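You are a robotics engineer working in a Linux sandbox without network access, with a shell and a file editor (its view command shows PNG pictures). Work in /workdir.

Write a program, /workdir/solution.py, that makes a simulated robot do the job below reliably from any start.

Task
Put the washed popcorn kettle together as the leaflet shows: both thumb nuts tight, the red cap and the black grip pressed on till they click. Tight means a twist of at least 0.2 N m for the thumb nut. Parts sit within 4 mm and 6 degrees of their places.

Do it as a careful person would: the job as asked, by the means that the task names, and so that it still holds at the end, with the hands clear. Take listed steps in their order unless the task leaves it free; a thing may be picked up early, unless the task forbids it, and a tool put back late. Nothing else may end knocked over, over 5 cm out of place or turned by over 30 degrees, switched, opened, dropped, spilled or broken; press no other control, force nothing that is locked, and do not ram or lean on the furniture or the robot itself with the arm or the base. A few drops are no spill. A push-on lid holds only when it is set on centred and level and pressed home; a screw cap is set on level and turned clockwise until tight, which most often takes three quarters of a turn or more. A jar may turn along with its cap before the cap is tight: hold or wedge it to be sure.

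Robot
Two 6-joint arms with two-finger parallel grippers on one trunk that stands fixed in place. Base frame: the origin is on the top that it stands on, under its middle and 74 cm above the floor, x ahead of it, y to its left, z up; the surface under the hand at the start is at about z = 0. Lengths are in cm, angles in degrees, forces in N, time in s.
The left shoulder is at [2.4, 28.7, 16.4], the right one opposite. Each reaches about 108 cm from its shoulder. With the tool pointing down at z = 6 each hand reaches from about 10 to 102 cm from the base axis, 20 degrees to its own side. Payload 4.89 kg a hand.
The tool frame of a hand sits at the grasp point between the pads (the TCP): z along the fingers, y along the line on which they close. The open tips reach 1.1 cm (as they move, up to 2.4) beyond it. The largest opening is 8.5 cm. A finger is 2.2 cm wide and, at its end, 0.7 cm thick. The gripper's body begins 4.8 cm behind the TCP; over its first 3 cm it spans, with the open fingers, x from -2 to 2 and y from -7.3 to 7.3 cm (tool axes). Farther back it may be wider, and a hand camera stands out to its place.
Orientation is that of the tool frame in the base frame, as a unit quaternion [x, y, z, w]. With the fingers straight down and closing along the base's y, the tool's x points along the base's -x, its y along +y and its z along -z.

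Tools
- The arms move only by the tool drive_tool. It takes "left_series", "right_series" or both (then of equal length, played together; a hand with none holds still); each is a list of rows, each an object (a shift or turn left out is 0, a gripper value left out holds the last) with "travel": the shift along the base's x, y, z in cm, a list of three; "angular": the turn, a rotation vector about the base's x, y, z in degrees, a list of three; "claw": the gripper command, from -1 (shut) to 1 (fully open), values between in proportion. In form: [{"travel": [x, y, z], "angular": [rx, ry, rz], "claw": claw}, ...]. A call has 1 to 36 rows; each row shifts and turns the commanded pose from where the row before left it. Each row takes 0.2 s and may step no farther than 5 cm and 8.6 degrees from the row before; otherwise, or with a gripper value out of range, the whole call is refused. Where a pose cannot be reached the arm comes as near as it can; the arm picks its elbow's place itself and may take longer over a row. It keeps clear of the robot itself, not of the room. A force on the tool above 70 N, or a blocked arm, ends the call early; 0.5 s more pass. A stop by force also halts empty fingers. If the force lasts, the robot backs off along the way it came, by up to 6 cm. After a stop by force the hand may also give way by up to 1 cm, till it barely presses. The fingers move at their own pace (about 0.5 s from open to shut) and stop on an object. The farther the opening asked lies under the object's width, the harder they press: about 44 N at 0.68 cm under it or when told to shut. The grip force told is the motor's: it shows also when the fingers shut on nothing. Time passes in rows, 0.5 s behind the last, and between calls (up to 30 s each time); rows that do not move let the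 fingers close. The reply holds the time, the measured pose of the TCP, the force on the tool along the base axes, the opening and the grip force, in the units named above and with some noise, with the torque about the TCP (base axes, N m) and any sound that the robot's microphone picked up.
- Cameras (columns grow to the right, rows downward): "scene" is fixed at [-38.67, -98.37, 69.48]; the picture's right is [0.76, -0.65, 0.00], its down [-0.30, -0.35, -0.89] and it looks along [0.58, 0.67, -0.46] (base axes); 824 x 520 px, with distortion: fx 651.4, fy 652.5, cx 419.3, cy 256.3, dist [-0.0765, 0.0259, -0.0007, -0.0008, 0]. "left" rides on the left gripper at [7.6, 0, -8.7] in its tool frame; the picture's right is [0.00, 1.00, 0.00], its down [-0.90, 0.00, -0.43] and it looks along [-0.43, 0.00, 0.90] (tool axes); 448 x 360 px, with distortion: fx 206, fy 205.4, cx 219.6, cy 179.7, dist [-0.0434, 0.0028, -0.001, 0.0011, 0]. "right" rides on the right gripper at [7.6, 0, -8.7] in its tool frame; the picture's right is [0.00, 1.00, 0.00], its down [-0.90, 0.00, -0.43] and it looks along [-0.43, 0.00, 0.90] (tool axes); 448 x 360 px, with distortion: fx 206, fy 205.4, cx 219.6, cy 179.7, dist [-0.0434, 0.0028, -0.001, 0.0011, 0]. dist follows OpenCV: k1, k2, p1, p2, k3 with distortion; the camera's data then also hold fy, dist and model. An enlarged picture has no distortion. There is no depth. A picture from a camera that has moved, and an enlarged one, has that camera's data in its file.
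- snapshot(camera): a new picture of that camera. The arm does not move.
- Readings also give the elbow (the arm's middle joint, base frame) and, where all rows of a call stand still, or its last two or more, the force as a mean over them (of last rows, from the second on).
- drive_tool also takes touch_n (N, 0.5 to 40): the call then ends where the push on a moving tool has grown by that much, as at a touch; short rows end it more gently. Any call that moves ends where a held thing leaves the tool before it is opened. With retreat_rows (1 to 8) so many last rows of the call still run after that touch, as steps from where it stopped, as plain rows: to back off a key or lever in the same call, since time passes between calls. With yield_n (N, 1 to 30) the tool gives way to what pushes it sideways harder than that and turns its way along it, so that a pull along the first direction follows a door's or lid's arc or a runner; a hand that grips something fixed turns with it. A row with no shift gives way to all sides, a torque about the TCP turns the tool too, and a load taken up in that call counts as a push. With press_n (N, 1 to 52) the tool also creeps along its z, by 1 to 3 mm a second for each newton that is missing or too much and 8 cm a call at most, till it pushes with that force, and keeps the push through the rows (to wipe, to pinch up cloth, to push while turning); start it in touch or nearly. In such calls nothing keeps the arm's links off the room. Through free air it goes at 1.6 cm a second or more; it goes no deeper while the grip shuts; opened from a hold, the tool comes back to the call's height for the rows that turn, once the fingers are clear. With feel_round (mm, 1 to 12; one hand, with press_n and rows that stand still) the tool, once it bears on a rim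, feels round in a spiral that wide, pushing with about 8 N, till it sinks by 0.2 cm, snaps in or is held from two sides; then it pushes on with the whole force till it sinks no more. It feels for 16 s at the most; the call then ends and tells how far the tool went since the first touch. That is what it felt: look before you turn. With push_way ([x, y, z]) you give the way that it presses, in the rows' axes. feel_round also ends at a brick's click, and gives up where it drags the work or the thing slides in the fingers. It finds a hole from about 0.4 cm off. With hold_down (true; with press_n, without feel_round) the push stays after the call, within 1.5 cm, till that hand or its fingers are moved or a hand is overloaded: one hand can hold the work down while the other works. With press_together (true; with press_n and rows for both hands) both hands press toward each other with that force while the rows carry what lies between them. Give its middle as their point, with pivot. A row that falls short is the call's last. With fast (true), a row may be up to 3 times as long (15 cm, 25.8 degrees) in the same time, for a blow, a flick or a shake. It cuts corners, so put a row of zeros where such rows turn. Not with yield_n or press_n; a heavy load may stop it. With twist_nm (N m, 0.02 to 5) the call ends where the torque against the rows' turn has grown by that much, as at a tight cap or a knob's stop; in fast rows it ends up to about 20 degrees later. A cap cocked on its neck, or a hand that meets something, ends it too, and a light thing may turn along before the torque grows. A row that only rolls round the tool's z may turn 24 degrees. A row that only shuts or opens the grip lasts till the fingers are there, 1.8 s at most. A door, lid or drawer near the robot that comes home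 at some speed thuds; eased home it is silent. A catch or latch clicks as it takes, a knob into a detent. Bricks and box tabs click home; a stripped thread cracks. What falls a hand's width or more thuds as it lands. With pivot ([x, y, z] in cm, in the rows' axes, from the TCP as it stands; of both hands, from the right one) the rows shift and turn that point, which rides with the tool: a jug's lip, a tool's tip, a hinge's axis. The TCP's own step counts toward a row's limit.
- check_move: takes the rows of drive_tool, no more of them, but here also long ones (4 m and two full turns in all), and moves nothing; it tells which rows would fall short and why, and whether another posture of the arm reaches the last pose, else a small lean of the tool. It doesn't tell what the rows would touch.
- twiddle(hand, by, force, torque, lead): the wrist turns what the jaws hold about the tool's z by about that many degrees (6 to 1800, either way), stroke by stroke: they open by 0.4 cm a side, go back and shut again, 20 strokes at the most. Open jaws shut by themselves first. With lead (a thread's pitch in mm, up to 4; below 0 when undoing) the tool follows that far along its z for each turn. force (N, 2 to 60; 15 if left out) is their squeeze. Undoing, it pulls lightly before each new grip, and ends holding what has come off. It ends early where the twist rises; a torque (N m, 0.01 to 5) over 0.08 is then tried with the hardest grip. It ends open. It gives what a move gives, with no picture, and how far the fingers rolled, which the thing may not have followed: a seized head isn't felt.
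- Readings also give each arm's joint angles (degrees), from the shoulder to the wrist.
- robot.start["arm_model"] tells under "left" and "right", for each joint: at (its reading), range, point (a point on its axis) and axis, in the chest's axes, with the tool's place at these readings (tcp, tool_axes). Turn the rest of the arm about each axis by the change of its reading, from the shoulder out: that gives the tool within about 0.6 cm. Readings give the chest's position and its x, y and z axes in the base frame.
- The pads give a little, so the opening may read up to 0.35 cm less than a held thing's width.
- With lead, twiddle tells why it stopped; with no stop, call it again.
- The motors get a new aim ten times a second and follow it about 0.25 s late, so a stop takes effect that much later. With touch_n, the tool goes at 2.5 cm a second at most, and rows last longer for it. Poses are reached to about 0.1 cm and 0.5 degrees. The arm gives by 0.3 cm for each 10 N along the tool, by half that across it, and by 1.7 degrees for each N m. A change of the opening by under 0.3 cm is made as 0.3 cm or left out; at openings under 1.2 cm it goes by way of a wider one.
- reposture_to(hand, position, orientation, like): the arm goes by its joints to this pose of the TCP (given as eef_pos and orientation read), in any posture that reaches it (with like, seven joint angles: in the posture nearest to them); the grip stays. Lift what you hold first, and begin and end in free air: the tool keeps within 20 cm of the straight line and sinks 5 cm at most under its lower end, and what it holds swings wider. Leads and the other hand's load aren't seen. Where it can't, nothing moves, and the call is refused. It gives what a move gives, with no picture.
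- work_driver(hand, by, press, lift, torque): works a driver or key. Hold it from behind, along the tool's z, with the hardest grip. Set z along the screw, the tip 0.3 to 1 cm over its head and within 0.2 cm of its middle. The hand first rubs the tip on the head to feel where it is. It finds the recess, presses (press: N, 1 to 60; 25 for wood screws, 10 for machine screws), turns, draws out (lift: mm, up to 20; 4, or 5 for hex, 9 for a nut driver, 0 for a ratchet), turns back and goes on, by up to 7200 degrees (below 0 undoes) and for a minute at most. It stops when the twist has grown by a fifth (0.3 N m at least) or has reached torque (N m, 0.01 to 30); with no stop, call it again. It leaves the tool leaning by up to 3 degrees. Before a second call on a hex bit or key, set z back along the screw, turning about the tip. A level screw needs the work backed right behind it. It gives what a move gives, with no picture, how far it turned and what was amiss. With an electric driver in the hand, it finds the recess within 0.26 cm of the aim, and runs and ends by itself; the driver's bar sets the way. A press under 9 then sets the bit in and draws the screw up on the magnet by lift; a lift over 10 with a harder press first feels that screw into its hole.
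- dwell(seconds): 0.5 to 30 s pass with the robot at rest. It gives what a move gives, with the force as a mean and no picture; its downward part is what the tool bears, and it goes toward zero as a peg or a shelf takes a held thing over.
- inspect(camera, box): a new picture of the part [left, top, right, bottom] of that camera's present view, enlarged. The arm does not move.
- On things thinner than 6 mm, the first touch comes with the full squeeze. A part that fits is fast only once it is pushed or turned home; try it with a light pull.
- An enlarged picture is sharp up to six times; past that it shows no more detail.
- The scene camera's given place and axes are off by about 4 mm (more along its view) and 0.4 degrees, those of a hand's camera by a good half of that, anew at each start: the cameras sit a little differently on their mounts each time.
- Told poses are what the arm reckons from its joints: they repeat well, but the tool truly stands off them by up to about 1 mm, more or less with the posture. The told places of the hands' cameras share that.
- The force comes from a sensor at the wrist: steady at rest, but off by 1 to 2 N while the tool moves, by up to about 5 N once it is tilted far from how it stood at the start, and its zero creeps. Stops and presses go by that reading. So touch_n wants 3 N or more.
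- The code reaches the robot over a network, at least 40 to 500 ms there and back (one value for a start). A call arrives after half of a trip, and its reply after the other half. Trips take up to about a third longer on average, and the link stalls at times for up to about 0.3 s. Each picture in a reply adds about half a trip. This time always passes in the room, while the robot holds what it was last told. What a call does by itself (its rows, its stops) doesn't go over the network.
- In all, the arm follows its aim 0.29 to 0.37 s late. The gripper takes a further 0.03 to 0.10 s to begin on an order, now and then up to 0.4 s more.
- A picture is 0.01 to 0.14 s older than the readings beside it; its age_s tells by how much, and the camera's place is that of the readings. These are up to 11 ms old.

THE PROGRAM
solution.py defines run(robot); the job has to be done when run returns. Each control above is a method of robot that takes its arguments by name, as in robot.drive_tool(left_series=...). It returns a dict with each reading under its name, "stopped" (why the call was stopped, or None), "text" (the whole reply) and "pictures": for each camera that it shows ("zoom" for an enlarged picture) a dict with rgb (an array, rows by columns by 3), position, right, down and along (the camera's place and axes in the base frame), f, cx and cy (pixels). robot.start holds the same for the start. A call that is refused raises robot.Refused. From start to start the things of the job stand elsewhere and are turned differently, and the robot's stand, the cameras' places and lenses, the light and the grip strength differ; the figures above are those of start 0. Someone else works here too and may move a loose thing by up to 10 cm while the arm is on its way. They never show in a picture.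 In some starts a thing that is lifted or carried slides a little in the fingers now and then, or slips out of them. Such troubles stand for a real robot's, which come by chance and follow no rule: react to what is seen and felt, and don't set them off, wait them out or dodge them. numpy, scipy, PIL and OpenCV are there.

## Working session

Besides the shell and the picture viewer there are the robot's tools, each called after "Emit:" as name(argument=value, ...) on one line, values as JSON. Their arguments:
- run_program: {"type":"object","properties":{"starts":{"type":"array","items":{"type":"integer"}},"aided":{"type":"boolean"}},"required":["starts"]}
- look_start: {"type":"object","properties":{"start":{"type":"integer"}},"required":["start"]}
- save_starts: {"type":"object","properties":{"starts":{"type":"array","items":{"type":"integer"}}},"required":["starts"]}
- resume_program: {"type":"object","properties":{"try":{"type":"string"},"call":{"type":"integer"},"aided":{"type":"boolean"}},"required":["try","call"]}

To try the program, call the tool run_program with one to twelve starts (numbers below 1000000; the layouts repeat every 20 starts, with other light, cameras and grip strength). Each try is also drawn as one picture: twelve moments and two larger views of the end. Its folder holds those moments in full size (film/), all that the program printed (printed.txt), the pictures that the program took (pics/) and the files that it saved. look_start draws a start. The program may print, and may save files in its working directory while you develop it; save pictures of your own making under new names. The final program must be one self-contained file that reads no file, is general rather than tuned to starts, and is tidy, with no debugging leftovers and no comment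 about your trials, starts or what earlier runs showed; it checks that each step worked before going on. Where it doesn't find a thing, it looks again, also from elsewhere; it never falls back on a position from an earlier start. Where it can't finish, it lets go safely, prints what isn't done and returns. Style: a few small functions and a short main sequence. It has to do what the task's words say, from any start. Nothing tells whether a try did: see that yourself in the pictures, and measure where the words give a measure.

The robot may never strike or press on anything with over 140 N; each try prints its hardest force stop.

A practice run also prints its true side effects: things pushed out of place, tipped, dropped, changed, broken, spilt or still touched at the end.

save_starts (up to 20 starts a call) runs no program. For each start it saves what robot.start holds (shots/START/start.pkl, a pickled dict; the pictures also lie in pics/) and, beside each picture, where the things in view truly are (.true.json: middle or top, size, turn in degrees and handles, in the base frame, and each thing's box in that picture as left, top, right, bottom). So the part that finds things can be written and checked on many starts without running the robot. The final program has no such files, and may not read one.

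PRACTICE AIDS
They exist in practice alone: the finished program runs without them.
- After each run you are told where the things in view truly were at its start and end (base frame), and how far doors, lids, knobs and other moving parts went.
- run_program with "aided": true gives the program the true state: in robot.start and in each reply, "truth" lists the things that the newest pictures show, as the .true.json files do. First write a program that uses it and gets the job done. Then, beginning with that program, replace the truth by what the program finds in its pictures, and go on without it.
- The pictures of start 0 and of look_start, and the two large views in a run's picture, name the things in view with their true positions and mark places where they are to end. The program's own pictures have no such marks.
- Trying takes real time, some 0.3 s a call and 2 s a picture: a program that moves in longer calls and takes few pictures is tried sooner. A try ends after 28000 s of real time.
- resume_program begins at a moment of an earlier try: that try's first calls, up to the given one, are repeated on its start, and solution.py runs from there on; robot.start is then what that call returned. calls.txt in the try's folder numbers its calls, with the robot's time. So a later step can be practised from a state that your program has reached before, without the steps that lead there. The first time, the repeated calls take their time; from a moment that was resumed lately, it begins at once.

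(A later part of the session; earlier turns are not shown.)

Emit:
run_program(starts=[143,144,145,146,147,148,149,150,151,152,153,154], aided=false)

```text
start 143: the program ran to its end; ended at 1165 s after 604 calls; force stops 0; side effects: none; picture: runs/034_start143/film.png
truly, at the start (base frame, cm): inner pot middle [57.3, 24.3, 4.1], turned 98.0 degrees; stirrer middle [23.9, -18.9, 6.3], turned 85.0 degrees; crossbar middle [43.1, -25.6, 1.7], turned -88.0 degrees; spacer middle [24.4, -42.7, 0.8], turned -16.0 degrees; half lid middle [20.9, 29.9, 1.5], turned -162.0 degrees; spacer middle [8.9, -8.9, 0.8], turned -145.0 degrees; half lid middle [41.2, 30.4, 1.5], turned 95.0 degrees; shaft bush middle [13.9, -28.0, 0.7], turned -172.0 degrees; drive gear middle [19.4, 40.6, 0.8], turned -165.0 degrees; thumb nut middle [35.7, -22.0, 0.8], turned 146.0 degrees; thumb nut middle [28.6, -41.4, 0.8], turned -169.0 degrees; shaft cap middle [33.0, -36.4, 0.9], turned -129.0 degrees; handle grip middle [36.6, 45.7, 1.3], turned -61.0 degrees; kettle leaflet middle [62.5, -26.8, 13.3], turned -95.0 degrees; decaf pod carton middle [85.5, -19.0, 5.0], turned 95.0 degrees; wooden rest middle [43.1, -25.6, 0.7], turned -88.0 degrees
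truly, at the end (base frame, cm): inner pot middle [35.0, 2.9, 6.3], turned 127.0 degrees; stirrer middle [35.0, 3.0, 8.8], turned 90.0 degrees; crossbar middle [34.9, 3.0, 10.8], turned -90.0 degrees; half lid middle [39.8, 2.9, 11.2], turned 90.0 degrees; spacer middle [34.9, -7.4, 9.8], turned -129.0 degrees; half lid middle [30.0, 3.1, 11.2], turned -91.0 degrees; shaft bush middle [35.0, 2.9, 11.8], turned 85.0 degrees; drive gear middle [35.0, 3.0, 13.3], turned -180.0 degrees; thumb nut middle [35.0, 13.4, 11.8], turned 178.0 degrees; thumb nut middle [34.9, -7.4, 11.8], turned -107.0 degrees; shaft cap middle [35.0, 3.0, 15.0], turned 140.0 degrees; handle grip middle [21.9, 3.1, 10.3], turned 75.0 degrees
thumb nut: the fingers did not get it
thumb nut: it is not where it was seen
The kettle is put together.

start 144: the program ran to its end; ended at 1304 s after 624 calls; force stops 0; side effects: none; picture: runs/034_start144/film.png
truly, at the start (base frame, cm): inner pot middle [54.1, 20.8, 4.1], turned 141.0 degrees; stirrer middle [21.6, -35.1, 6.3], turned 9.0 degrees; crossbar middle [48.5, -36.2, 1.7], turned -95.0 degrees; spacer middle [17.6, -4.4, 0.8], turned 107.0 degrees; half lid middle [11.3, 22.7, 1.5], turned 65.0 degrees; spacer middle [33.9, -25.4, 0.8], turned 61.0 degrees; half lid middle [35.1, 22.4, 1.5], turned -73.0 degrees; shaft bush middle [30.1, -61.6, 0.7], turned -117.0 degrees; drive gear middle [38.3, 37.1, 0.8], turned 131.0 degrees; thumb nut middle [5.2, -8.8, 0.8], turned 55.0 degrees; thumb nut middle [27.7, -47.4, 0.8], turned 71.0 degrees; shaft cap middle [33.4, -38.9, 0.9], turned 30.0 degrees; handle grip middle [23.7, 17.1, 1.3], turned 20.0 degrees; kettle leaflet middle [63.9, -34.0, 13.3],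 turned -90.0 degrees; kettle shell middle [32.2, -7.0, 6.2], turned -90.0 degrees; wooden rest middle [48.5, -36.2, 0.7], turned -95.0 degrees
truly, at the end (base frame, cm): inner pot middle [34.9, -7.1, 6.3], turned 111.0 degrees; stirrer middle [34.9, -7.1, 8.8], turned -91.0 degrees; crossbar middle [35.0, -7.1, 10.8], turned 90.0 degrees; spacer middle [35.0, -17.4, 9.8], turned 77.0 degrees; half lid middle [30.1, -7.0, 11.2], turned -90.0 degrees; half lid middle [39.8, -7.1, 11.2], turned 90.0 degrees; drive gear middle [34.9, -7.1, 13.3], turned 179.0 degrees; thumb nut middle [34.9, -17.4, 11.8], turned -2.0 degrees; thumb nut middle [35.0, 3.4, 11.8], turned 0.0 degrees; shaft cap middle [47.1, -34.9, 1.1], turned 132.0 degrees; handle grip middle [22.0, -7.0, 10.3], turned 75.0 degrees
half lid: it could not be lifted
red cap: the right arm was stopped on its way
red cap: no hand gets to it
red cap: no hand gets to it
red cap: no hand gets to it
red cap: no hand gets to it
red cap: no hand gets to it
red cap: no hand gets to it
red cap: no hand gets to it
red cap: no hand gets to it
red cap: no hand gets to it
red cap: no hand gets to it
red cap: no hand gets to it
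red cap: no hand gets to it
red cap: no hand gets to it
Stopped: the red cap could not be fitted. Not done: red cap.

start 145: the program ran to its end; ended at 1379 s after 701 calls; force stops 0; side effects: none; picture: runs/034_start145/film.png
truly, at the start (base frame, cm): inner pot middle [55.8, 8.1, 4.1], turned -80.0 degrees; stirrer middle [22.0, -41.2, 6.3], turned 166.0 degrees; crossbar middle [40.3, -29.9, 1.7], turned -90.0 degrees; spacer middle [45.7, -46.4, 0.8], turned -165.0 degrees; half lid middle [7.3, 27.2, 1.5], turned -155.0 degrees; half lid middle [27.3, 20.8, 1.5], turned -79.0 degrees; shaft bush middle [31.9, -56.7, 0.7], turned 76.0 degrees; drive gear middle [40.0, 31.9, 0.8], turned 169.0 degrees; thumb nut middle [20.0, -58.3, 0.8], turned -86.0 degrees; thumb nut middle [28.2, -27.3, 0.8], turned -11.0 degrees; shaft cap middle [42.0, -8.0, 0.9], turned 80.0 degrees; handle grip middle [20.0, 39.1, 1.3], turned -20.0 degrees; kettle leaflet middle [59.7, -24.8, 13.3], turned -90.0 degrees; wooden rest middle [40.3, -29.9, 0.7], turned -90.0 degrees; ristretto pod carton middle [80.5, -46.0, 5.0], turned 93.0 degrees; lungo pod carton middle [80.5, -35.0, 5.0], turned 88.0 degrees
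truly, at the end (base frame, cm): inner pot middle [30.0, -2.1, 6.3], turned -109.0 degrees; stirrer middle [30.0, -2.1, 8.8], turned 86.0 degrees; crossbar middle [29.9, -2.0, 10.8], turned 90.0 degrees; half lid middle [34.9, -2.0, 11.2], turned 90.0 degrees; spacer middle [29.9, -12.4, 9.8], turned -6.0 degrees; half lid middle [25.0, -2.1, 11.2], turned -90.0 degrees; drive gear middle [30.0, -2.1, 13.3], turned 176.0 degrees; thumb nut middle [29.9, 8.4, 11.8], turned -166.0 degrees; shaft cap middle [30.0, -2.1, 15.0], turned 84.0 degrees; handle grip middle [16.9, -2.1, 10.3], turned 54.0 degrees
thumb nut: the right arm was stopped on its way
thumb nut: the fingers did not get it
thumb nut: it is not where it was seen
thumb nut: the left arm was stopped on its way
The kettle is put together.

start 146: the program ran to its end; ended at 1295 s after 592 calls; force stops 0; side effects: none; picture: runs/034_start146/film.png
truly, at the start (base frame, cm): inner pot middle [61.8, 17.5, 4.1], turned 23.0 degrees; stirrer middle [26.0, -34.1, 6.3], turned 100.0 degrees; crossbar middle [43.9, -36.0, 1.7], turned -82.0 degrees; spacer middle [37.8, -46.7, 0.8], turned -157.0 degrees; half lid middle [3.2, 14.2, 1.5], turned -160.0 degrees; spacer middle [50.5, -50.3, 0.8], turned 14.0 degrees; half lid middle [41.5, 20.1, 1.5], turned -64.0 degrees; shaft bush middle [18.2, -48.7, 0.7], turned -83.0 degrees; drive gear middle [35.2, 35.5, 0.8], turned -50.0 degrees; thumb nut middle [55.1, -7.6, 0.8], turned 10.0 degrees; thumb nut middle [27.3, -49.0, 0.8], turned 21.0 degrees; shaft cap middle [38.3, -52.1, 0.9], turned 164.0 degrees; handle grip middle [25.3, 33.0, 1.3], turned 69.0 degrees; pod stand leaflet middle [88.6, 22.0, 13.3], turned 90.0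 degrees
truly, at the end (base frame, cm): inner pot middle [35.0, -7.0, 6.3], turned -22.0 degrees; stirrer middle [35.0, -7.1, 8.8], turned -1.0 degrees; crossbar middle [34.9, -7.0, 10.8], turned 90.0 degrees; half lid middle [30.0, -7.1, 11.2], turned -90.0 degrees; spacer middle [34.9, -17.4, 9.8], turned 119.0 degrees; half lid middle [39.8, -7.1, 11.2], turned 90.0 degrees; drive gear middle [35.0, -7.1, 13.3], turned -1.0 degrees; thumb nut middle [35.0, 3.4, 11.8], turned -1.0 degrees; thumb nut middle [34.9, -17.4, 11.8], turned -93.0 degrees; shaft cap middle [35.0, -7.1, 15.0], turned 88.0 degrees; handle grip middle [22.0, -7.0, 10.3], turned 60.0 degrees
The kettle is put together.

start 147: the program ran to its end; ended at 1435 s after 832 calls; force stops 0; side effects: none; picture: runs/034_start147/film.png
truly, at the start (base frame, cm): inner pot middle [59.1, 24.4, 4.1], turned -125.0 degrees; stirrer middle [22.6, -18.4, 6.3], turned -87.0 degrees; crossbar middle [45.4, -28.2, 1.7], turned -87.0 degrees; spacer middle [35.4, -37.7, 0.8], turned -130.0 degrees; half lid middle [29.1, 20.6, 1.5], turned -4.0 degrees; shaft bush middle [49.7, -0.5, 0.7], turned -166.0 degrees; drive gear middle [31.7, 34.0, 0.8], turned 36.0 degrees; thumb nut middle [37.6, -20.0, 0.8], turned 40.0 degrees; thumb nut middle [26.7, -43.0, 0.8], turned 102.0 degrees; shaft cap middle [32.8, -25.9, 0.9], turned -69.0 degrees; handle grip middle [37.6, 45.3, 1.3], turned 72.0 degrees; kettle leaflet middle [63.2, -16.6, 13.3], turned -89.0 degrees; wooden rest middle [45.4, -28.2, 0.7], turned -87.0 degrees; pod stand leaflet middle [88.6, 32.0, 13.3], turned 90.0 degrees; kettle shell middle [32.2, 3.0, 6.2], turned -90.0 degrees; decaf pod carton middle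 [85.5, -19.0, 5.0], turned 95.0 degrees
truly, at the end (base frame, cm): inner pot middle [35.0, 3.1, 6.3], turned -96.0 degrees; stirrer middle [35.1, 3.2, 8.8], turned -93.0 degrees; crossbar middle [35.0, 3.2, 10.8], turned 88.0 degrees; spacer middle [35.4, 13.5, 9.8], turned 108.0 degrees; half lid middle [39.9, 3.0, 11.2], turned 88.0 degrees; spacer middle [34.6, -7.3, 9.8], turned -178.0 degrees; half lid middle [30.2, 3.4, 11.2], turned -92.0 degrees; shaft bush middle [35.1, 3.1, 11.8], turned 155.0 degrees; drive gear middle [35.1, 3.2, 13.3], turned 87.0 degrees; thumb nut middle [35.4, 13.6, 11.8], turned 124.0 degrees; thumb nut middle [34.6, -7.2, 11.8], turned 11.0 degrees; shaft cap middle [35.1, 3.2, 15.0], turned -56.0 degrees; handle grip middle [22.0, 3.7, 10.3], turned 60.0 degrees
thumb nut: it does not go onto its seat
thumb nut: it could not be lifted
The kettle is put together.

start 148: the program ran to its end; ended at 1250 s after 640 calls; force stops 0; side effects: none; picture: runs/034_start148/film.png
truly, at the start (base frame, cm): inner pot middle [48.5, 30.1, 4.1], turned 115.0 degrees; stirrer middle [21.4, -31.9, 6.3], turned 179.0 degrees; crossbar middle [40.9, -22.3, 1.7], turned -72.0 degrees; spacer middle [9.7, -8.9, 0.8], turned -36.0 degrees; half lid middle [6.5, 16.9, 1.5], turned 9.0 degrees; spacer middle [47.9, -47.4, 0.8], turned -11.0 degrees; half lid middle [28.4, 25.8, 1.5], turned -88.0 degrees; shaft bush middle [45.0, -37.2, 0.7], turned -151.0 degrees; drive gear middle [22.7, 48.0, 0.8], turned 117.0 degrees; thumb nut middle [25.7, -42.9, 0.8], turned -88.0 degrees; thumb nut middle [28.9, -14.2, 0.8], turned -129.0 degrees; shaft cap middle [49.6, -27.9, 0.9], turned 57.0 degrees; handle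 grip middle [47.6, 47.9, 1.3], turned -175.0 degrees; kettle leaflet middle [63.8, -27.1, 13.3], turned -88.0 degrees; wooden rest middle [40.9, -22.3, 0.7], turned -72.0 degrees; kettle shell middle [32.2, 3.0, 6.2], turned -90.0 degrees
truly, at the end (base frame, cm): inner pot middle [35.0, 2.9, 6.3], turned 85.0 degrees; crossbar middle [34.9, 2.9, 10.8], turned -90.0 degrees; spacer middle [34.9, -7.4, 9.8], turned -21.0 degrees; half lid middle [39.8, 2.9, 11.2], turned 90.0 degrees; half lid middle [30.1, 2.9, 11.2], turned -90.0 degrees; drive gear middle [35.0, 2.9, 13.3], turned -2.0 degrees; thumb nut middle [34.9, -7.4, 11.8], turned -170.0 degrees; thumb nut middle [35.0, 13.4, 11.8], turned -135.0 degrees; shaft cap middle [35.0, 2.9, 15.0], turned 131.0 degrees; handle grip middle [22.0, 3.0, 10.3], turned 60.0 degrees
inner pot: the fingers did not get it
inner pot: it is not where it was seen
The kettle is put together.

start 149: the program ran to its end; ended at 1176 s after 614 calls; force stops 0; side effects: none; picture: runs/034_start149/film.png
truly, at the start (base frame, cm): inner pot middle [57.2, 29.1, 4.1], turned 157.0 degrees; stirrer middle [26.1, -21.1, 6.3], turned -111.0 degrees; crossbar middle [42.7, -27.2, 1.7], turned -89.0 degrees; spacer middle [40.4, -47.4, 0.8], turned -99.0 degrees; half lid middle [15.5, 22.9, 1.5], turned 156.0 degrees; spacer middle [36.4, -39.9, 0.8], turned -59.0 degrees; half lid middle [31.0, 25.8, 1.5], turned -89.0 degrees; shaft bush middle [47.3, -37.9, 0.7], turned -118.0 degrees; drive gear middle [39.9, 42.6, 0.8], turned -13.0 degrees; thumb nut middle [22.4, -38.8, 0.8], turned 158.0 degrees; thumb nut middle [11.9, -21.1, 0.8], turned -155.0 degrees; shaft cap middle [29.9,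 -45.5, 0.9], turned -42.0 degrees; handle grip middle [41.2, 53.5, 1.3], turned -123.0 degrees; kettle leaflet middle [63.9, -24.0, 13.3], turned -90.0 degrees; wooden rest middle [42.7, -27.2, 0.7], turned -89.0 degrees; kettle shell middle [32.2, 3.0, 6.2], turned -90.0 degrees
truly, at the end (base frame, cm): inner pot middle [35.0, 3.0, 6.3], turned 141.0 degrees; stirrer middle [35.0, 3.0, 8.8], turned -90.0 degrees; crossbar middle [35.0, 3.0, 10.8], turned -90.0 degrees; half lid middle [39.8, 2.9, 11.2], turned 90.0 degrees; spacer middle [35.0, 13.4, 9.8], turned -165.0 degrees; half lid middle [30.1, 3.0, 11.2], turned -90.0 degrees; shaft bush middle [35.0, 3.0, 11.8], turned -74.0 degrees; drive gear middle [35.0, 3.0, 13.3], turned -90.0 degrees; thumb nut middle [35.0, 13.4, 11.8], turned 45.0 degrees; thumb nut middle [34.9, -7.4, 11.8], turned 76.0 degrees; shaft cap middle [35.0, 3.0, 15.0], turned -103.0 degrees; handle grip middle [21.9, 3.0, 10.3], turned -67.0 degrees
The kettle is put together.

start 150: the program ran to its end; ended at 1293 s after 599 calls; force stops 0; side effects: none; picture: runs/034_start150/film.png
truly, at the start (base frame, cm): inner pot middle [55.3, 20.6, 4.1], turned 62.0 degrees; stirrer middle [29.6, -30.8, 6.3], turned -75.0 degrees; crossbar middle [46.5, -32.4, 1.7], turned -74.0 degrees; spacer middle [16.8, -24.4, 0.8], turned 92.0 degrees; half lid middle [10.3, 11.9, 1.5], turned 168.0 degrees; spacer middle [9.8, -31.4, 0.8], turned 27.0 degrees; half lid middle [29.6, 15.2, 1.5], turned -62.0 degrees; shaft bush middle [42.6, -60.9, 0.7], turned 167.0 degrees; drive gear middle [24.6, 35.0, 0.8], turned 49.0 degrees; thumb nut middle [26.6, -56.9, 0.8], turned -151.0 degrees; thumb nut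 middle [42.8, -51.6, 0.8], turned 98.0 degrees; handle grip middle [38.2, 28.4, 1.3], turned -150.0 degrees
truly, at the end (base frame, cm): inner pot middle [35.0, -7.0, 6.3], turned 18.0 degrees; stirrer middle [35.0, -7.0, 8.8], turned -91.0 degrees; crossbar middle [35.0, -7.0, 10.8], turned 90.0 degrees; spacer middle [34.9, 3.4, 9.8], turned -28.0 degrees; half lid middle [39.9, -6.9, 11.2], turned 90.0 degrees; spacer middle [35.0, -17.4, 9.8], turned -78.0 degrees; half lid middle [30.0, -7.0, 11.2], turned -90.0 degrees; drive gear middle [35.0, -7.0, 13.3], turned 89.0 degrees; thumb nut middle [34.9, 3.4, 11.8], turned 143.0 degrees; thumb nut middle [35.0, -17.4, 11.8], turned 105.0 degrees; shaft cap middle [35.0, -7.0, 15.0], turned 0.0 degrees; handle grip middle [21.9, -7.0, 10.3], turned 47.0 degrees
red cap: the fingers did not get it
red cap: it is not where it was seen
The kettle is put together.

start 151: the program ran to its end; ended at 1200 s after 637 calls; force stops 0; side effects: none; picture: runs/034_start151/film.png
truly, at the start (base frame, cm): inner pot middle [59.0, 28.5, 4.1], turned -178.0 degrees; stirrer middle [22.0, -18.9, 6.3], turned 0.0 degrees; crossbar middle [42.8, -24.7, 1.7], turned -84.0 degrees; spacer middle [46.1, -45.6, 0.8], turned -107.0 degrees; half lid middle [8.5, 13.5, 1.5], turned -2.0 degrees; spacer middle [24.7, -30.9, 0.8], turned 104.0 degrees; half lid middle [36.6, 31.8, 1.5], turned -76.0 degrees; shaft bush middle [40.6, -43.0, 0.7], turned -11.0 degrees; drive gear middle [34.4, 45.7, 0.8], turned -83.0 degrees; thumb nut middle [22.9, -39.4, 0.8], turned -114.0 degrees; thumb nut middle [33.1, -17.0, 0.8], turned -7.0 degrees; shaft cap middle [29.8, -34.9, 0.9], turned -76.0 degrees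; handle grip middle [19.1, 36.6, 1.3], turned 96.0 degrees; kettle leaflet middle [61.7, -19.8, 13.3], turned -82.0 degrees; wooden rest middle [42.8, -24.7, 0.7], turned -84.0 degrees; pod stand leaflet middle [88.6, 32.0, 13.3], turned 90.0 degrees
truly, at the end (base frame, cm): inner pot middle [35.0, 3.0, 6.3], turned 168.0 degrees; stirrer middle [35.0, 2.9, 8.8], turned 0.0 degrees; crossbar middle [35.0, 2.9, 10.8], turned 90.0 degrees; half lid middle [39.9, 3.0, 11.2], turned 90.0 degrees; spacer middle [35.0, -7.4, 9.8], turned 7.0 degrees; half lid middle [30.0, 2.9, 11.2], turned -90.0 degrees; drive gear middle [35.0, 2.9, 13.3], turned 0.0 degrees; thumb nut middle [34.9, -7.4, 11.8], turned 102.0 degrees; thumb nut middle [35.0, 13.4, 11.8], turned 32.0 degrees; shaft cap middle [35.0, 2.9, 15.0], turned -166.0 degrees; handle grip middle [22.0, 3.0, 10.3], turned 60.0 degrees
spacer: the fingers did not get it
spacer: it is not where it was seen
The kettle is put together.

start 152: the program ran to its end; ended at 1408 s after 633 calls; force stops 0; side effects: none; picture: runs/034_start152/film.png
truly, at the start (base frame, cm): inner pot middle [56.6, 25.3, 4.1], turned -22.0 degrees; stirrer middle [19.4, -20.2, 6.3], turned 137.0 degrees; crossbar middle [44.8, -22.7, 1.7], turned -85.0 degrees; spacer middle [46.9, 2.1, 0.8], turned -106.0 degrees; half lid middle [11.8, 27.8, 1.5], turned -137.0 degrees; spacer middle [36.4, -19.6, 0.8], turned -103.0 degrees; half lid middle [36.7, 26.5, 1.5], turned -76.0 degrees; shaft bush middle [37.2, -28.9, 0.7], turned -167.0 degrees; drive gear middle [20.4, 47.3, 0.8], turned -150.0 degrees; thumb nut middle [30.4, -40.7, 0.8], turned 173.0 degrees; thumb nut middle [30.9, -35.4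, 0.8], turned 139.0 degrees; shaft cap middle [23.5, -41.9, 0.9], turned -173.0 degrees; handle grip middle [37.7, 44.8, 1.3], turned 61.0 degrees; kettle leaflet middle [63.2, -24.4, 13.3], turned -92.0 degrees; pod stand leaflet middle [88.6, 32.0, 13.3], turned 90.0 degrees; kettle shell middle [32.2, 3.0, 6.2], turned -90.0 degrees
truly, at the end (base frame, cm): inner pot middle [35.0, 3.0, 6.3], turned 8.0 degrees; stirrer middle [35.0, 3.0, 8.8], turned 179.0 degrees; crossbar middle [35.0, 3.0, 10.8], turned -90.0 degrees; spacer middle [34.9, -7.3, 9.8], turned -122.0 degrees; half lid middle [40.0, 3.0, 11.2], turned 90.0 degrees; spacer middle [35.0, 13.4, 9.8], turned -41.0 degrees; half lid middle [30.0, 3.1, 11.2], turned -90.0 degrees; shaft bush middle [35.0, 3.0, 11.8], turned 164.0 degrees; drive gear middle [35.0, 3.0, 13.3], turned 179.0 degrees; thumb nut middle [34.9, -7.4, 11.8], turned 105.0 degrees; thumb nut middle [35.0, 13.4, 11.8], turned 27.0 degrees; shaft cap middle [35.0, 3.0, 15.0], turned 97.0 degrees; handle grip middle [22.0, 3.0, 10.3], turned 89.0 degrees
thumb nut: the fingers did not get it
thumb nut: it is not where it was seen
The kettle is put together.

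start 153: the program ran to its end; ended at 1297 s after 649 calls; force stops 0; side effects: none; picture: runs/034_start153/film.png
truly, at the start (base frame, cm): inner pot middle [62.8, 13.2, 4.1], turned 111.0 degrees; stirrer middle [29.2, -31.1, 6.3], turned -75.0 degrees; crossbar middle [45.5, -34.0, 1.7], turned -90.0 degrees; spacer middle [37.9, -57.7, 0.8], turned -49.0 degrees; half lid middle [10.0, 17.2, 1.5], turned 79.0 degrees; spacer middle [27.5, -43.7, 0.8], turned -39.0 degrees; half lid middle [34.8, 16.9, 1.5], turned -57.0 degrees; shaft bush middle [14.0, -48.5, 0.7], turned 65.0 degrees; drive gear middle [41.7, 32.0, 0.8], turned 136.0 degrees; thumb nut middle [12.3, -16.1, 0.8], turned -18.0 degrees; thumb nut middle [45.2, -54.5, 0.8], turned 155.0 degrees; shaft cap middle [21.4, -49.5, 0.9], turned -13.0 degrees; handle grip middle [20.3, 23.3, 1.3], turned -6.0 degrees; kettle shell middle [32.2, -7.0, 6.2], turned -90.0 degrees; pod stand leaflet middle [88.6, 22.0, 13.3], turned 90.0 degrees
truly, at the end (base frame, cm): inner pot middle [35.1, -7.0, 6.3], turned 81.0 degrees; stirrer middle [35.0, -7.0, 8.8], turned -91.0 degrees; crossbar middle [35.0, -7.0, 10.8], turned 90.0 degrees; spacer middle [34.9, -17.4, 9.8], turned 70.0 degrees; half lid middle [30.1, -6.9, 11.2], turned -91.0 degrees; spacer middle [35.1, 3.4, 9.8], turned -129.0 degrees; half lid middle [40.0, -7.0, 11.2], turned 90.0 degrees; drive gear middle [35.0, -7.0, 13.3], turned 89.0 degrees; thumb nut middle [34.9, -17.4, 11.8], turned -86.0 degrees; thumb nut middle [35.0, 3.4, 11.8], turned 179.0 degrees; shaft cap middle [35.0, -7.0, 15.0], turned -88.0 degrees; handle grip middle [22.0, -6.9, 10.3], turned 64.0 degrees
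half lid: the fingers did not get it
half lid: it is not where it was seen
The kettle is put together.

start 154: the program ran to its end; ended at 1151 s after 559 calls; force stops 0; side effects: none; picture: runs/034_start154/film.png
truly, at the start (base frame, cm): inner pot middle [49.9, 8.7, 4.1], turned -83.0 degrees; stirrer middle [26.2, -31.2, 6.3], turned 87.0 degrees; crossbar middle [43.4, -32.9, 1.7], turned -89.0 degrees; half lid middle [10.3, 26.6, 1.5], turned -102.0 degrees; spacer middle [26.5, -53.3, 0.8], turned 118.0 degrees; half lid middle [23.5, 20.4, 1.5], turned -80.0 degrees; shaft bush middle [25.5, -44.9, 0.7], turned 0.0 degrees; drive gear middle [31.6, 36.1, 0.8], turned 98.0 degrees; thumb nut middle [32.6, -47.4, 0.8], turned 146.0 degrees; thumb nut middle [9.0, -14.5, 0.8], turned -143.0 degrees; shaft cap middle [31.2, -42.8, 0.9], turned 79.0 degrees; handle grip middle [48.2, 29.1, 1.3], turned 7.0 degrees; pod stand leaflet middle [83.6, 22.0, 13.3], turned 90.0 degrees; kettle shell middle [27.2, -7.0, 6.2], turned -90.0 degrees
truly, at the end (base frame, cm): inner pot middle [29.9, -7.1, 6.3], turned -112.0 degrees; stirrer middle [29.9, -7.1, 8.8], turned -1.0 degrees; crossbar middle [29.9, -7.0, 10.8], turned 90.0 degrees; spacer middle [29.8, -17.4, 9.8], turned -159.0 degrees; half lid middle [25.1, -7.1, 11.2], turned -90.0 degrees; half lid middle [34.8, -7.1, 11.2], turned 89.0 degrees; drive gear middle [30.0, -7.1, 13.3], turned 178.0 degrees; thumb nut middle [30.0, 3.4, 11.8], turned 61.0 degrees; thumb nut middle [29.9, -17.4, 11.8], turned 147.0 degrees; shaft cap middle [29.9, -7.1, 15.0], turned -11.0 degrees; handle grip middle [16.9, -6.9, 10.3], turned 75.0 degrees
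The kettle is put together.
```

```bash
cd /workdir; echo 144; awk '/===== red/{f=1} f' runs/034_start144/log.txt | grep -v -E "see . .* 0\.[0-4][0-9] at" | cut -c1-150 | uniq | head -14; echo 147;  awk '/===== thumb/{f=1} /===== half/{f=0} f' runs/034_start147/log.txt | grep -v -E "see . .* 0\.[0-4][0-9] at" | cut -c1-130 | awk '/ sink /{n++; if(n>3) next} !/ sink /{n=0} 1' | uniq | head -80
```

```text
144
562 1211 ===== red cap [ 33.4 -38.9] real 1367
566 1218    see l shaft 0.94 at [34.92 -7.13  2.5 ] yaw -1.2 tilt 0 n 109 d [-0.11  0.03] -0.4 
571 1230   travel r [ 34. -37.  10.] lean 15 10s
572 1230    see r red cap 0.95 at [ 33.4  -38.92   0.  ] yaw -0.5 tilt 0 n 76 d [ 0.05 -0.02] -0.0 
572 1230    see r red cap 0.51 at [ 33.38 -38.95   1.7 ] yaw 179.5 tilt 180 n 76 d [ 0.02 -0.05] 0.0 
580 1242    shut 0.92 w 1.95 [ 0.07 -0.06  0.    0.    0.    0.  ]
580 1242    free 0.92 w 1.95 [ 0.01  0.02 -0.05  0.07  0.01  0.  ]
582 1244   took right lean 14/14 hold [-0.35  0.01  2.97] w 1.95
584 1248   HEARD thud
584 1248   STOPPED drive_tool stopped in row 11 (right hand): the held thing left the tool; the commanded pose is now the measured one
584 1248   ! travel Trouble the right arm was stopped on its way
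red cap: the right arm was stopped on its way
584 1248   >> put_back
584 1248   >> find
147
279  358 ===== thumb nut [ 37.6 -20.2] real 369
283  364    see r stud 0.98 at [35.02 13.33  0.01] yaw 0.0 tilt 0 n 48 d [ 0.01 -0.  ] -0.0 
287  369    see r thumb nut 0.68 at [ 37.53 -20.1    0.  ] yaw -0.5 tilt 0 n 117 d [-0.06  0.09] 0.0 
295  381    shut 0.81 w 2.61 [0.   0.01 0.   0.   0.   0.  ]
295  381    free 0.81 w 2.61 [ 0.01  0.03 -0.04  0.94  1.49  0.01]
297  382   took right lean 0/0 hold [-0.04 -0.03  2.75] w 2.61
300  387    free 0.72 w 2.54 [-0.04  0.03  0.02  1.14 -0.57 -0.  ]
300  387   firm  w 2.54
305  394     sink 0.13 [34.97 13.31 14.81] F [-0.5, -0.1, 3.8] calls 2
310  400     sink 0.17 [34.89 13.32 14.85] F [-0.1, -0.2, 3.8] calls 2
316  406     sink 0.16 [35.16 13.36 14.84] F [-8.4, -0.1, 5.0] calls 1
410  519   thread 0.64 hop None
410  519   lower False part-seat [ 0.04 -0.12  0.5 ]
414  522    free 0.49 w 2.54 [ 0.09  0.05 -0.18 -0.82 -0.68  0.  ]
415  522    free 0.48 w 2.54 [ 0.03  0.04 -0.14 -1.02  0.49  0.  ]
415  522    free 0.78 w 2.54 [-0.05  0.   -0.   -0.51  2.01 -0.01]
415  522   SLID [  0.48   0.15  -0.41   4.69 -17.3   -0.01] w 2.54
418  527    free 0.91 w 2.54 [ 0.02  0.02  0.1   0.31  0.24 -0.  ]
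418  527   firm  w 2.54
424  536     sink 0.28 [35.47 13.08 15.38] F [0.0, 0.5, 2.3] calls 2
429  542     sink 0.26 [35.32 13.13 15.36] F [-1.3, -0.1, 7.0] calls 2
433  546     sink 0.26 [35.56 13.07 15.36] F [-1.3, 0.0, 7.0] calls 2
517  644   thread 0.64 hop None
517  644   lower False part-seat [ 0.11 -0.26  0.5 ]
thumb nut: it does not go onto its seat
518  646   >> put_back
521  656   lower True part-seat [ 0.02  0.   -0.02]
527  666    see r stud 0.98 at [35.38 13.55  0.01] yaw 0.0 tilt 0 n 48 d [0.36 0.22] -0.0 
531  674    see r thumb nut 0.79 at [ 44.   -49.95   0.  ] yaw 29.5 tilt 0 n 117 d [0.01 0.05] -0.0 
531  674    see r thumb nut 0.79 at [ 44.   -49.95   0.  ] yaw 29.5 tilt 0 n 117 d [0.03 0.05] -0.0 
531  674    see r thumb nut 0.56 at [ 44.86 -50.51   0.47] yaw -34.6 tilt 43 n 116 d [ 0.27 -0.86] -64.1 
536  682    shut 0.84 w 2.61 [-0.03 -0.02  0.    0.    0.   -0.  ]
536  682    free 0.87 w 2.61 [-0.02 -0.03 -0.   -0.96  1.31 -0.01]
538  684   STOPPED drive_tool stopped in row 2 (right hand): the held thing left the tool; the commanded pose is now the measured 
538  684   ! take Trouble it could not be lifted
thumb nut: it could not be lifted
538  684   >> put_back
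538  684   >> find
543  690    see r thumb nut 0.99 at [ 44.06 -50.15   0.  ] yaw -0.5 tilt 0 n 116 d [0.08 0.1 ] 0.0 
543  690    see r thumb nut 0.68 at [ 43.41 -50.9    0.47] yaw -131.7 tilt 43 n 121 d [-1.29 -0.64] -131.2 
543  690    see r thumb nut 0.57 at [ 43.96 -50.24   1.5 ] yaw 179.5 tilt 180 n 159 d [-0.05  0.01] -0.0 
547  697    see r stud 0.96 at [35.38 13.55  0.01] yaw 0.0 tilt 0 n 48 d [0.36 0.22] -0.0 
551  705    see r thumb nut 0.86 at [ 44.04 -50.05   0.  ] yaw -0.5 tilt 0 n 116 d [-0.02  0.1 ] -0.0 
551  705    see r thumb nut 0.61 at [ 44.62 -50.84   0.47] yaw -54.0 tilt 43 n 116 d [-0.16 -0.68] -53.5 
556  714    shut 0.79 w 2.61 [-0.01  0.07  0.    0.    0.   -0.  ]
556  714    free 0.81 w 2.61 [ 0.01 -0.    0.01 -0.38 -0.68  0.  ]
558  715   took right lean 0/0 hold [ 0.07 -0.    2.81] w 2.61
561  722    free 0.73 w 2.61 [-0.02  0.   -0.01 -0.51  0.29 -0.  ]
561  722   firm  w 2.61
564  727     sink -0.00 [35.46 13.58 14.74] F [0.0, 0.4, 0.6] calls 1
564  727   thread 0.64 hop [0. 0. 0.]
566  730     sink 0.62 [35.43 13.63 14.51] F [-0.4, 0.3, 1.4] calls 2
566  730   lower True part-seat [-0.02  0.05  0.02]
569  733    see r thumb nut 0.70 at [35.38 13.55 11.68] yaw 0.0 tilt 0 n 117 d [0.01 0.  ] 0.0 
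575  807   twiddle 1050.0 7 [35.38, 13.62, 14.2] [0.1, 0.0, 1.0]
576  871   twiddle 900.0 6 [35.4, 13.58, 14.0] [0.1, 0.1, 1.0]
577  906   STOPPED twiddle the twist at the wrist rose to the torque asked for
577  906   twiddle 224.0 4 [35.36, 13.64, 13.94] [-0.2, 0.1, 0.7]
579  909   screw_down thumb nut True
579  909 ===== thumb nut [ 26.7 -43.1] real 1175
583  916    see r stud 0.96 at [34.77 -7.22  0.01] yaw 0.0 tilt 0 n 48 d [-0.25  0.25] -0.0 
587  922    see r thumb nut 0.91 at [ 26.66 -43.07   0.  ] yaw -0.5 tilt 0 n 87 d [-0.06  0.06] 0.0 
587  922    see r thumb nut 0.55 at [ 26.7  -43.05   1.5 ] yaw 179.5 tilt 180 n 123 d [-0.04  0.08] -0.0 
594  932    shut 0.90 w 2.54 [-0.01 -0.    0.    0.    0.    0.  ]
594  932    free 0.90 w 2.54 [-0.    0.01 -0.01  0.2   0.53  0.  ]
596  934   took right lean 14/14 hold [-0.35 -0.01  2.99] w 2.54
599  939    free 0.75 w 2.54 [ 0.03 -0.01 -0.04 -1.14  2.29  0.  ]
599  939   firm  w 2.54
603  945     sink 0.01 [35.04 -7.48 14.92] F [-0.5, 0.2, 1.3] calls 2
603  945   thread 0.64 hop [0. 0. 0.]
605  948     sink 0.61 [35.02 -7.47 14.67] F [-0.8, 0.1, 2.4] calls 2
605  948   lower True part-seat [-0.07  0.04  0.01]
608  951    see r thumb nut 0.77 at [34.74 -7.17 11.68] yaw 0.0 tilt 0 n 87 d [-0.04  0.05] 0.0 
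617 1031   twiddle 1050.0 7 [34.71, -7.19, 14.13] [-0.2, 0.1, 0.6]
618 1094   twiddle 900.0 6 [34.65, -7.24, 13.9] [-0.1, 0.0, 0.9]
619 1129   STOPPED twiddle the twist at the wrist rose to the torque asked for
619 1129   twiddle 229.0 4 [34.6, -7.26, 13.8] [-0.1, 0.2, 0.4]
621 1132   screw_down thumb nut True
```

```bash
cd /workdir && ls && wc -l src/*.py && cat src/h_hands.py
```

```text
build.py
dev.py
devr.py
devs.py
devv.py
ed.py
exp
kin.py
layouts.json
lib0.py
mklay.py
mock.py
mock2.py
mock3.py
mont.py
offline.py
pics
runs
shots
solution.py
src
src_old
start0
sumr.sh
   84 src/a_base.py
   85 src/b_body.py
  201 src/c_vision.py
  182 src/d_parts.py
   88 src/e_finding.py
  224 src/f_arm.py
  157 src/g_looking.py
  247 src/h_hands.py
  145 src/i_steps.py
 1413 total


# ---------------------------------------------------------------- taking, carrying and setting down

FREE = (0.3, 0.3, 0.3, 3, 3, 3)     # the play of a held thing's pose
HOPS = sorted((np.array([0.12 * (i + j / 2), 0.104 * j, 0]) for i in range(-2, 3) for j in range(-2, 3)), key=norm)[:19]


@dataclass
class Seat:
    """Where a thing is to rest, with the heights above that at which it meets something that it must slip over or into."""
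    place: np.ndarray
    entries: tuple = ()
    guide: np.ndarray = None        # the pose of what it meets first, if that may stand off the place

    @property
    def rise(self):
        return max(self.entries, default=1) + 4

    def places(self, kind):
        return np.array([self.place @ flat(yaw=yaw) for yaw in range(0, 360, kind.period or 15)])


def holds(arm, kind):
    return max(kind.width - 0.5, kind.width / 2) < arm.opening < kind.width + 0.35


def open_for(kind):
    return kind.width + 1.6


def tip_height(kind, tools):
    """How low the fingertips come at each tool pose, open or shut on a thing of this kind."""
    corners = np.vstack([oblong(1.1, opening / 2 + 0.7, fingertip(opening)) for opening in (kind.width, open_for(kind))])
    return (tools[:, 2, :3] @ corners.T).min(1) + tools[:, 2, 3]


def placings(arm, thing, hold, seat):
    """The poses at its seat that an arm, so holding a thing, is free to give it; best first."""
    places = seat.places(thing.kind)
    places = places[tip_height(thing.kind, places @ inv(hold)) > -0.2]
    tools = places @ inv(hold)
    cost = strain(arm, [tools, raised(tools, seat.rise), backed(tools, HOVER)], thing.kind.width + 1, [thing])
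    return places[np.argsort(cost)[:np.isfinite(cost).sum()]]


def grasp_options(room, thing, frame, seat):
    """Arms and tool poses that take a thing lying at this pose and can bring it to the seat."""
    kind, tools = thing.kind, frame @ thing.kind.grasps
    at_seat = np.min([np.where(tip_height(kind, there) > 0.05, lean(there), np.inf) for there in seat.places(kind)[:, None] @ kind.grasps], 0)
    fine = (tip_height(kind, tools) > 0.05) & (at_seat < 1.5) & (lean(tools) < 0.6)
    return list(islice(choices(room, tools[fine], open_for(kind), [thing], (at_seat + 0.2 * tip_height(kind, tools))[fine],
                               lambda arm, tool: len(placings(arm, thing, inv(tool) @ frame, seat))), 5))


def open_spots(room, thing):
    """A few other spots on the table that have room for a thing; best if far from all other things and near to this one."""
    spots = grid(((26, -50), (53, 33)), 2).reshape(-1, 3)
    others = np.vstack([apply(other.pose, other.kind.cloud) for other in room.things if other is not thing])
    way, free = norm(spots - thing.pose[:3, 3], axis=1), cKDTree(others[:, :2]).query(spots[:, :2])[0]
    merit = np.where((way > 4) & (free > thing.kind.size / 2 + 1.5), np.minimum(free, 14) - 0.05 * way, 0)
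    for _ in range(4):
        best = merit.argmax()
        if merit[best] > 0:
            yield spots[best]
        merit[norm(spots - spots[best], axis=1) < 10] = 0


def moves(room, thing, seat):
    """Options for taking a thing, each with where it is to go.

    First comes its seat, then a way of lying on the open table from which it can go to its seat, then any other.
    """
    kind, second_best = thing.kind, []
    stagings = [flat(*spot, yaw) @ centred(kind, rest) for rest in kind.rests if lowest(kind, rest) < 0.5
                for spot in open_spots(room, thing) for yaw in ([0] if turns_freely(kind, rest) else range(0, 360, 45))]
    for goal in [seat, *map(Seat, stagings)]:
        options = [(*option, goal) for option in grasp_options(room, thing, thing.pose, goal)]
        if options and (goal is seat or grasp_options(room, thing, goal.place, seat)):
            yield from options
        else:
            second_best += options
    yield from second_best


def passing_over(options, count):
    """The same options, with the first so many put last."""
    first = list(islice(options, count))
    yield from options
    yield from first


def close_on(arm, thing, tool):
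    """Go in, shut the fingers on a thing and see how it lies in them; tells whether they have it.

    If a small thing is hidden from the camera there, its width alone tells.
    """
    if not arm.move(tool, touch_n=8):
        return False
    arm.settle(tool)
    arm.jaws(0)
    outline, pictures = thing.kind.outline, [arm.picture(widened(thing.pose, thing.kind.cloud, 0.4))]
    frame, found = fit(outline, pictures, thing.pose, (0.2, 0.2, 0, 0, 0, 3))
    if holds(arm, thing.kind) and (found > 0.4 or thing.kind.size < 3):
        seen = fit(outline, pictures, frame, FREE)[0] if found > 0.4 else frame
        arm.part, arm.hold, arm.seen = thing, inv(arm.tool) @ frame, inv(arm.tool) @ seen
    return arm.part is thing


def take(thing, options):
    """Pick a thing up by the first of these options that there is a way to; gives the arm and where it is to go."""
    kind, before = thing.kind, thing.pose
    arm, planned, goal = approach(options, open_for(kind))
    if not look_closely(arm, thing):
        thing.pose = None
        raise Trouble("it is not where it was seen")
    if on_table(thing):
        thing.home = thing.pose
    if norm((thing.pose - before)[:3, 2]) + abs((thing.pose - before)[2, 3]) > 0.35:
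        raise Trouble("it lies otherwise than it seemed")
    alike = kind.grasps[np.isclose(kind.grasps[:, 2], (inv(before) @ planned)[2]).all(1)]
    tool = min(thing.pose @ alike, key=lambda other: norm(step_between(planned, other)))
    arm.move(backed(tool, HOVER))
    if not close_on(arm, thing, tool):
        arm.jaws(open_for(kind))
        arm.back_off()
        raise Trouble("the fingers did not get it")
    lifted = raised(arm.aim, 3 if on_table(thing) else 17 - thing.pose[2, 3])
    if not arm.move(lifted if arm.can_reach(lifted) else backed(arm.aim, HOVER), pace=1.5):
        raise Trouble("it could not be lifted")
    return arm, goal


def has_slid(arm):
    """Look whether the held thing has moved in the fingers, and if so note how it lies in them now."""
    kind, before = arm.part.kind, arm.tool @ arm.seen
    picture = arm.picture(widened(before, kind.cloud, 0.4))
    now, found = fit(kind.outline, [picture], before, FREE)
    if found < 0.6:
        picture = arm.picture(widened(before, kind.cloud, 3))
        starts = [arm.tool @ pose((0, 0, 1.5), (0, angle, 0)) @ flat(z=-1.5) @ arm.seen for angle in range(-20, 21, 4)]
        slid = slide(kind.outline, picture, starts, 3, 0.12, arm.tool[:3, ::2].T)
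        fits = [fit(kind.outline, [picture], start, FREE) for start in (before, slid)]
        now, found = fits[int(fits[1][1] > fits[0][1] + 0.1)]
    if found < 0.6 or not holds(arm, kind):
        raise Trouble("it has slid too far in the fingers")
    moved = norm(picture.project(apply(now, kind.cloud)) - picture.project(apply(before, kind.cloud)), axis=1)
    if np.median(moved) < 0.06 * picture.pixels_per_cm(middle_of(kind, now)):
        return False
    arm.hold, arm.seen = inv(arm.tool) @ now @ inv(arm.seen) @ arm.hold, inv(arm.tool) @ now
    return True


def sink(arm, height):
    """Go straight down to a height, pushing lightly for as long as that helps; tells how far above it the tool stays."""
    for touch in (4, 6, 6, 6, 6):
        before = arm.tool[2, 3]
        if arm.move(raised(arm.aim, height - arm.aim[2, 3]), pace=0.25, touch_n=touch) or before - arm.tool[2, 3] < 0.03:
            break
    return arm.tool[2, 3] - height


def thread(arm, tool, entry):
    """Get past an entry above this tool pose, hopping sideways where it is held up; gives the hop that did it."""
    held_up = not arm.move(raised(tool, entry + 0.5), touch_n=5)
    for hop in HOPS:
        if not holds(arm, arm.part.kind):
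            break
        if held_up:
            arm.move(raised(arm.aim, 0.5))
        arm.settle(raised(shifted(tool, hop), arm.aim[2, 3] - tool[2, 3]))
        held_up = sink(arm, tool[2, 3] + max(entry - 0.7, 0.25)) > 0.12
        if not held_up:
            return hop
    return None


def lower(arm, place, seat):
    """Lower the held thing onto the table, or through its entries till it bears on its seat; tells whether it got there."""
    tool = place @ inv(arm.hold)
    if not seat.entries:
        arm.move(raised(tool, 0.1), pace=0.25, touch_n=5)
        return True
    aside = np.zeros(3) if seat.guide is None else (seat.guide - place)[:3, 3] * (1, 1, 0)
    for entry in seat.entries:
        hop = thread(arm, shifted(tool, aside), entry)
        if hop is None:
            return False
        tool, aside = shifted(tool, hop), np.zeros(3)
    return 0.2 < sink(arm, tool[2, 3] - 0.6) < 1.6 and holds(arm, arm.part.kind)


def release(arm, place):
    thing, arm.part = arm.part, None
    thing.pose = place
    if on_table(thing):
        thing.home = place
    arm.jaws(thing.kind.width + 1)
    arm.back_off()


def hover(arm, seat):
    """Bring the held thing over its seat; gives the pose that it is to have there."""
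    for place in placings(arm, arm.part, arm.hold, seat)[:4]:
        with suppress(NoWay):
            arm.travel(raised(place, seat.rise) @ inv(arm.hold), place @ inv(arm.hold))
            return place
    raise Trouble("there is no way to its seat")


def line_up(arm, seat):
    """Hover over the seat, and again whenever the thing is then seen to lie otherwise in the fingers."""
    for _ in range(5):
        place = hover(arm, seat)
        if not has_slid(arm):
            return place
    raise Trouble("it keeps sliding in the fingers")


def set_down(arm, seat):
    """Put the held thing on its seat and let go; if it slips out on the last bit, it may well be there too."""
    for _ in range(2):
        place, level = line_up(arm, seat), arm.aim[2, 3]
        if lower(arm, place, seat) or not holds(arm, arm.part.kind):
            return release(arm, seat.place)
        arm.move(raised(arm.aim, level - arm.aim[2, 3]), pace=1.5)
    raise Trouble("it does not go onto its seat")


def put_back(arm):
    """Set what a hand still holds down on a free spot.

    Failing that it is set straight down; then, or if it has dropped out, it counts as lost near the hand.
    """
    thing = arm.part
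    lying_so = raised(centred(thing.kind, thing.home), -lowest(thing.kind, thing.home))
    spots = [shifted(lying_so, spot) for spot in open_spots(arm.room, thing)]
    for leeway, home in product((0, 1, 3), [thing.home, *spots] if thing.kind.size > 10 else [*spots, thing.home]):
        with suppress(Trouble):
            if holds(arm, thing.kind):
                place = raised(hover(arm, Seat(raised(home, leeway))), -leeway)
                lower(arm, place, Seat(place))
                return release(arm, place)
    if holds(arm, thing.kind):
        arm.move(raised(arm.aim, -lowest(thing.kind, arm.tool @ arm.hold)), pace=0.5, touch_n=5)
        release(arm, arm.tool @ arm.hold)
    arm.part, thing.pose, thing.home = None, None, arm.tool
```

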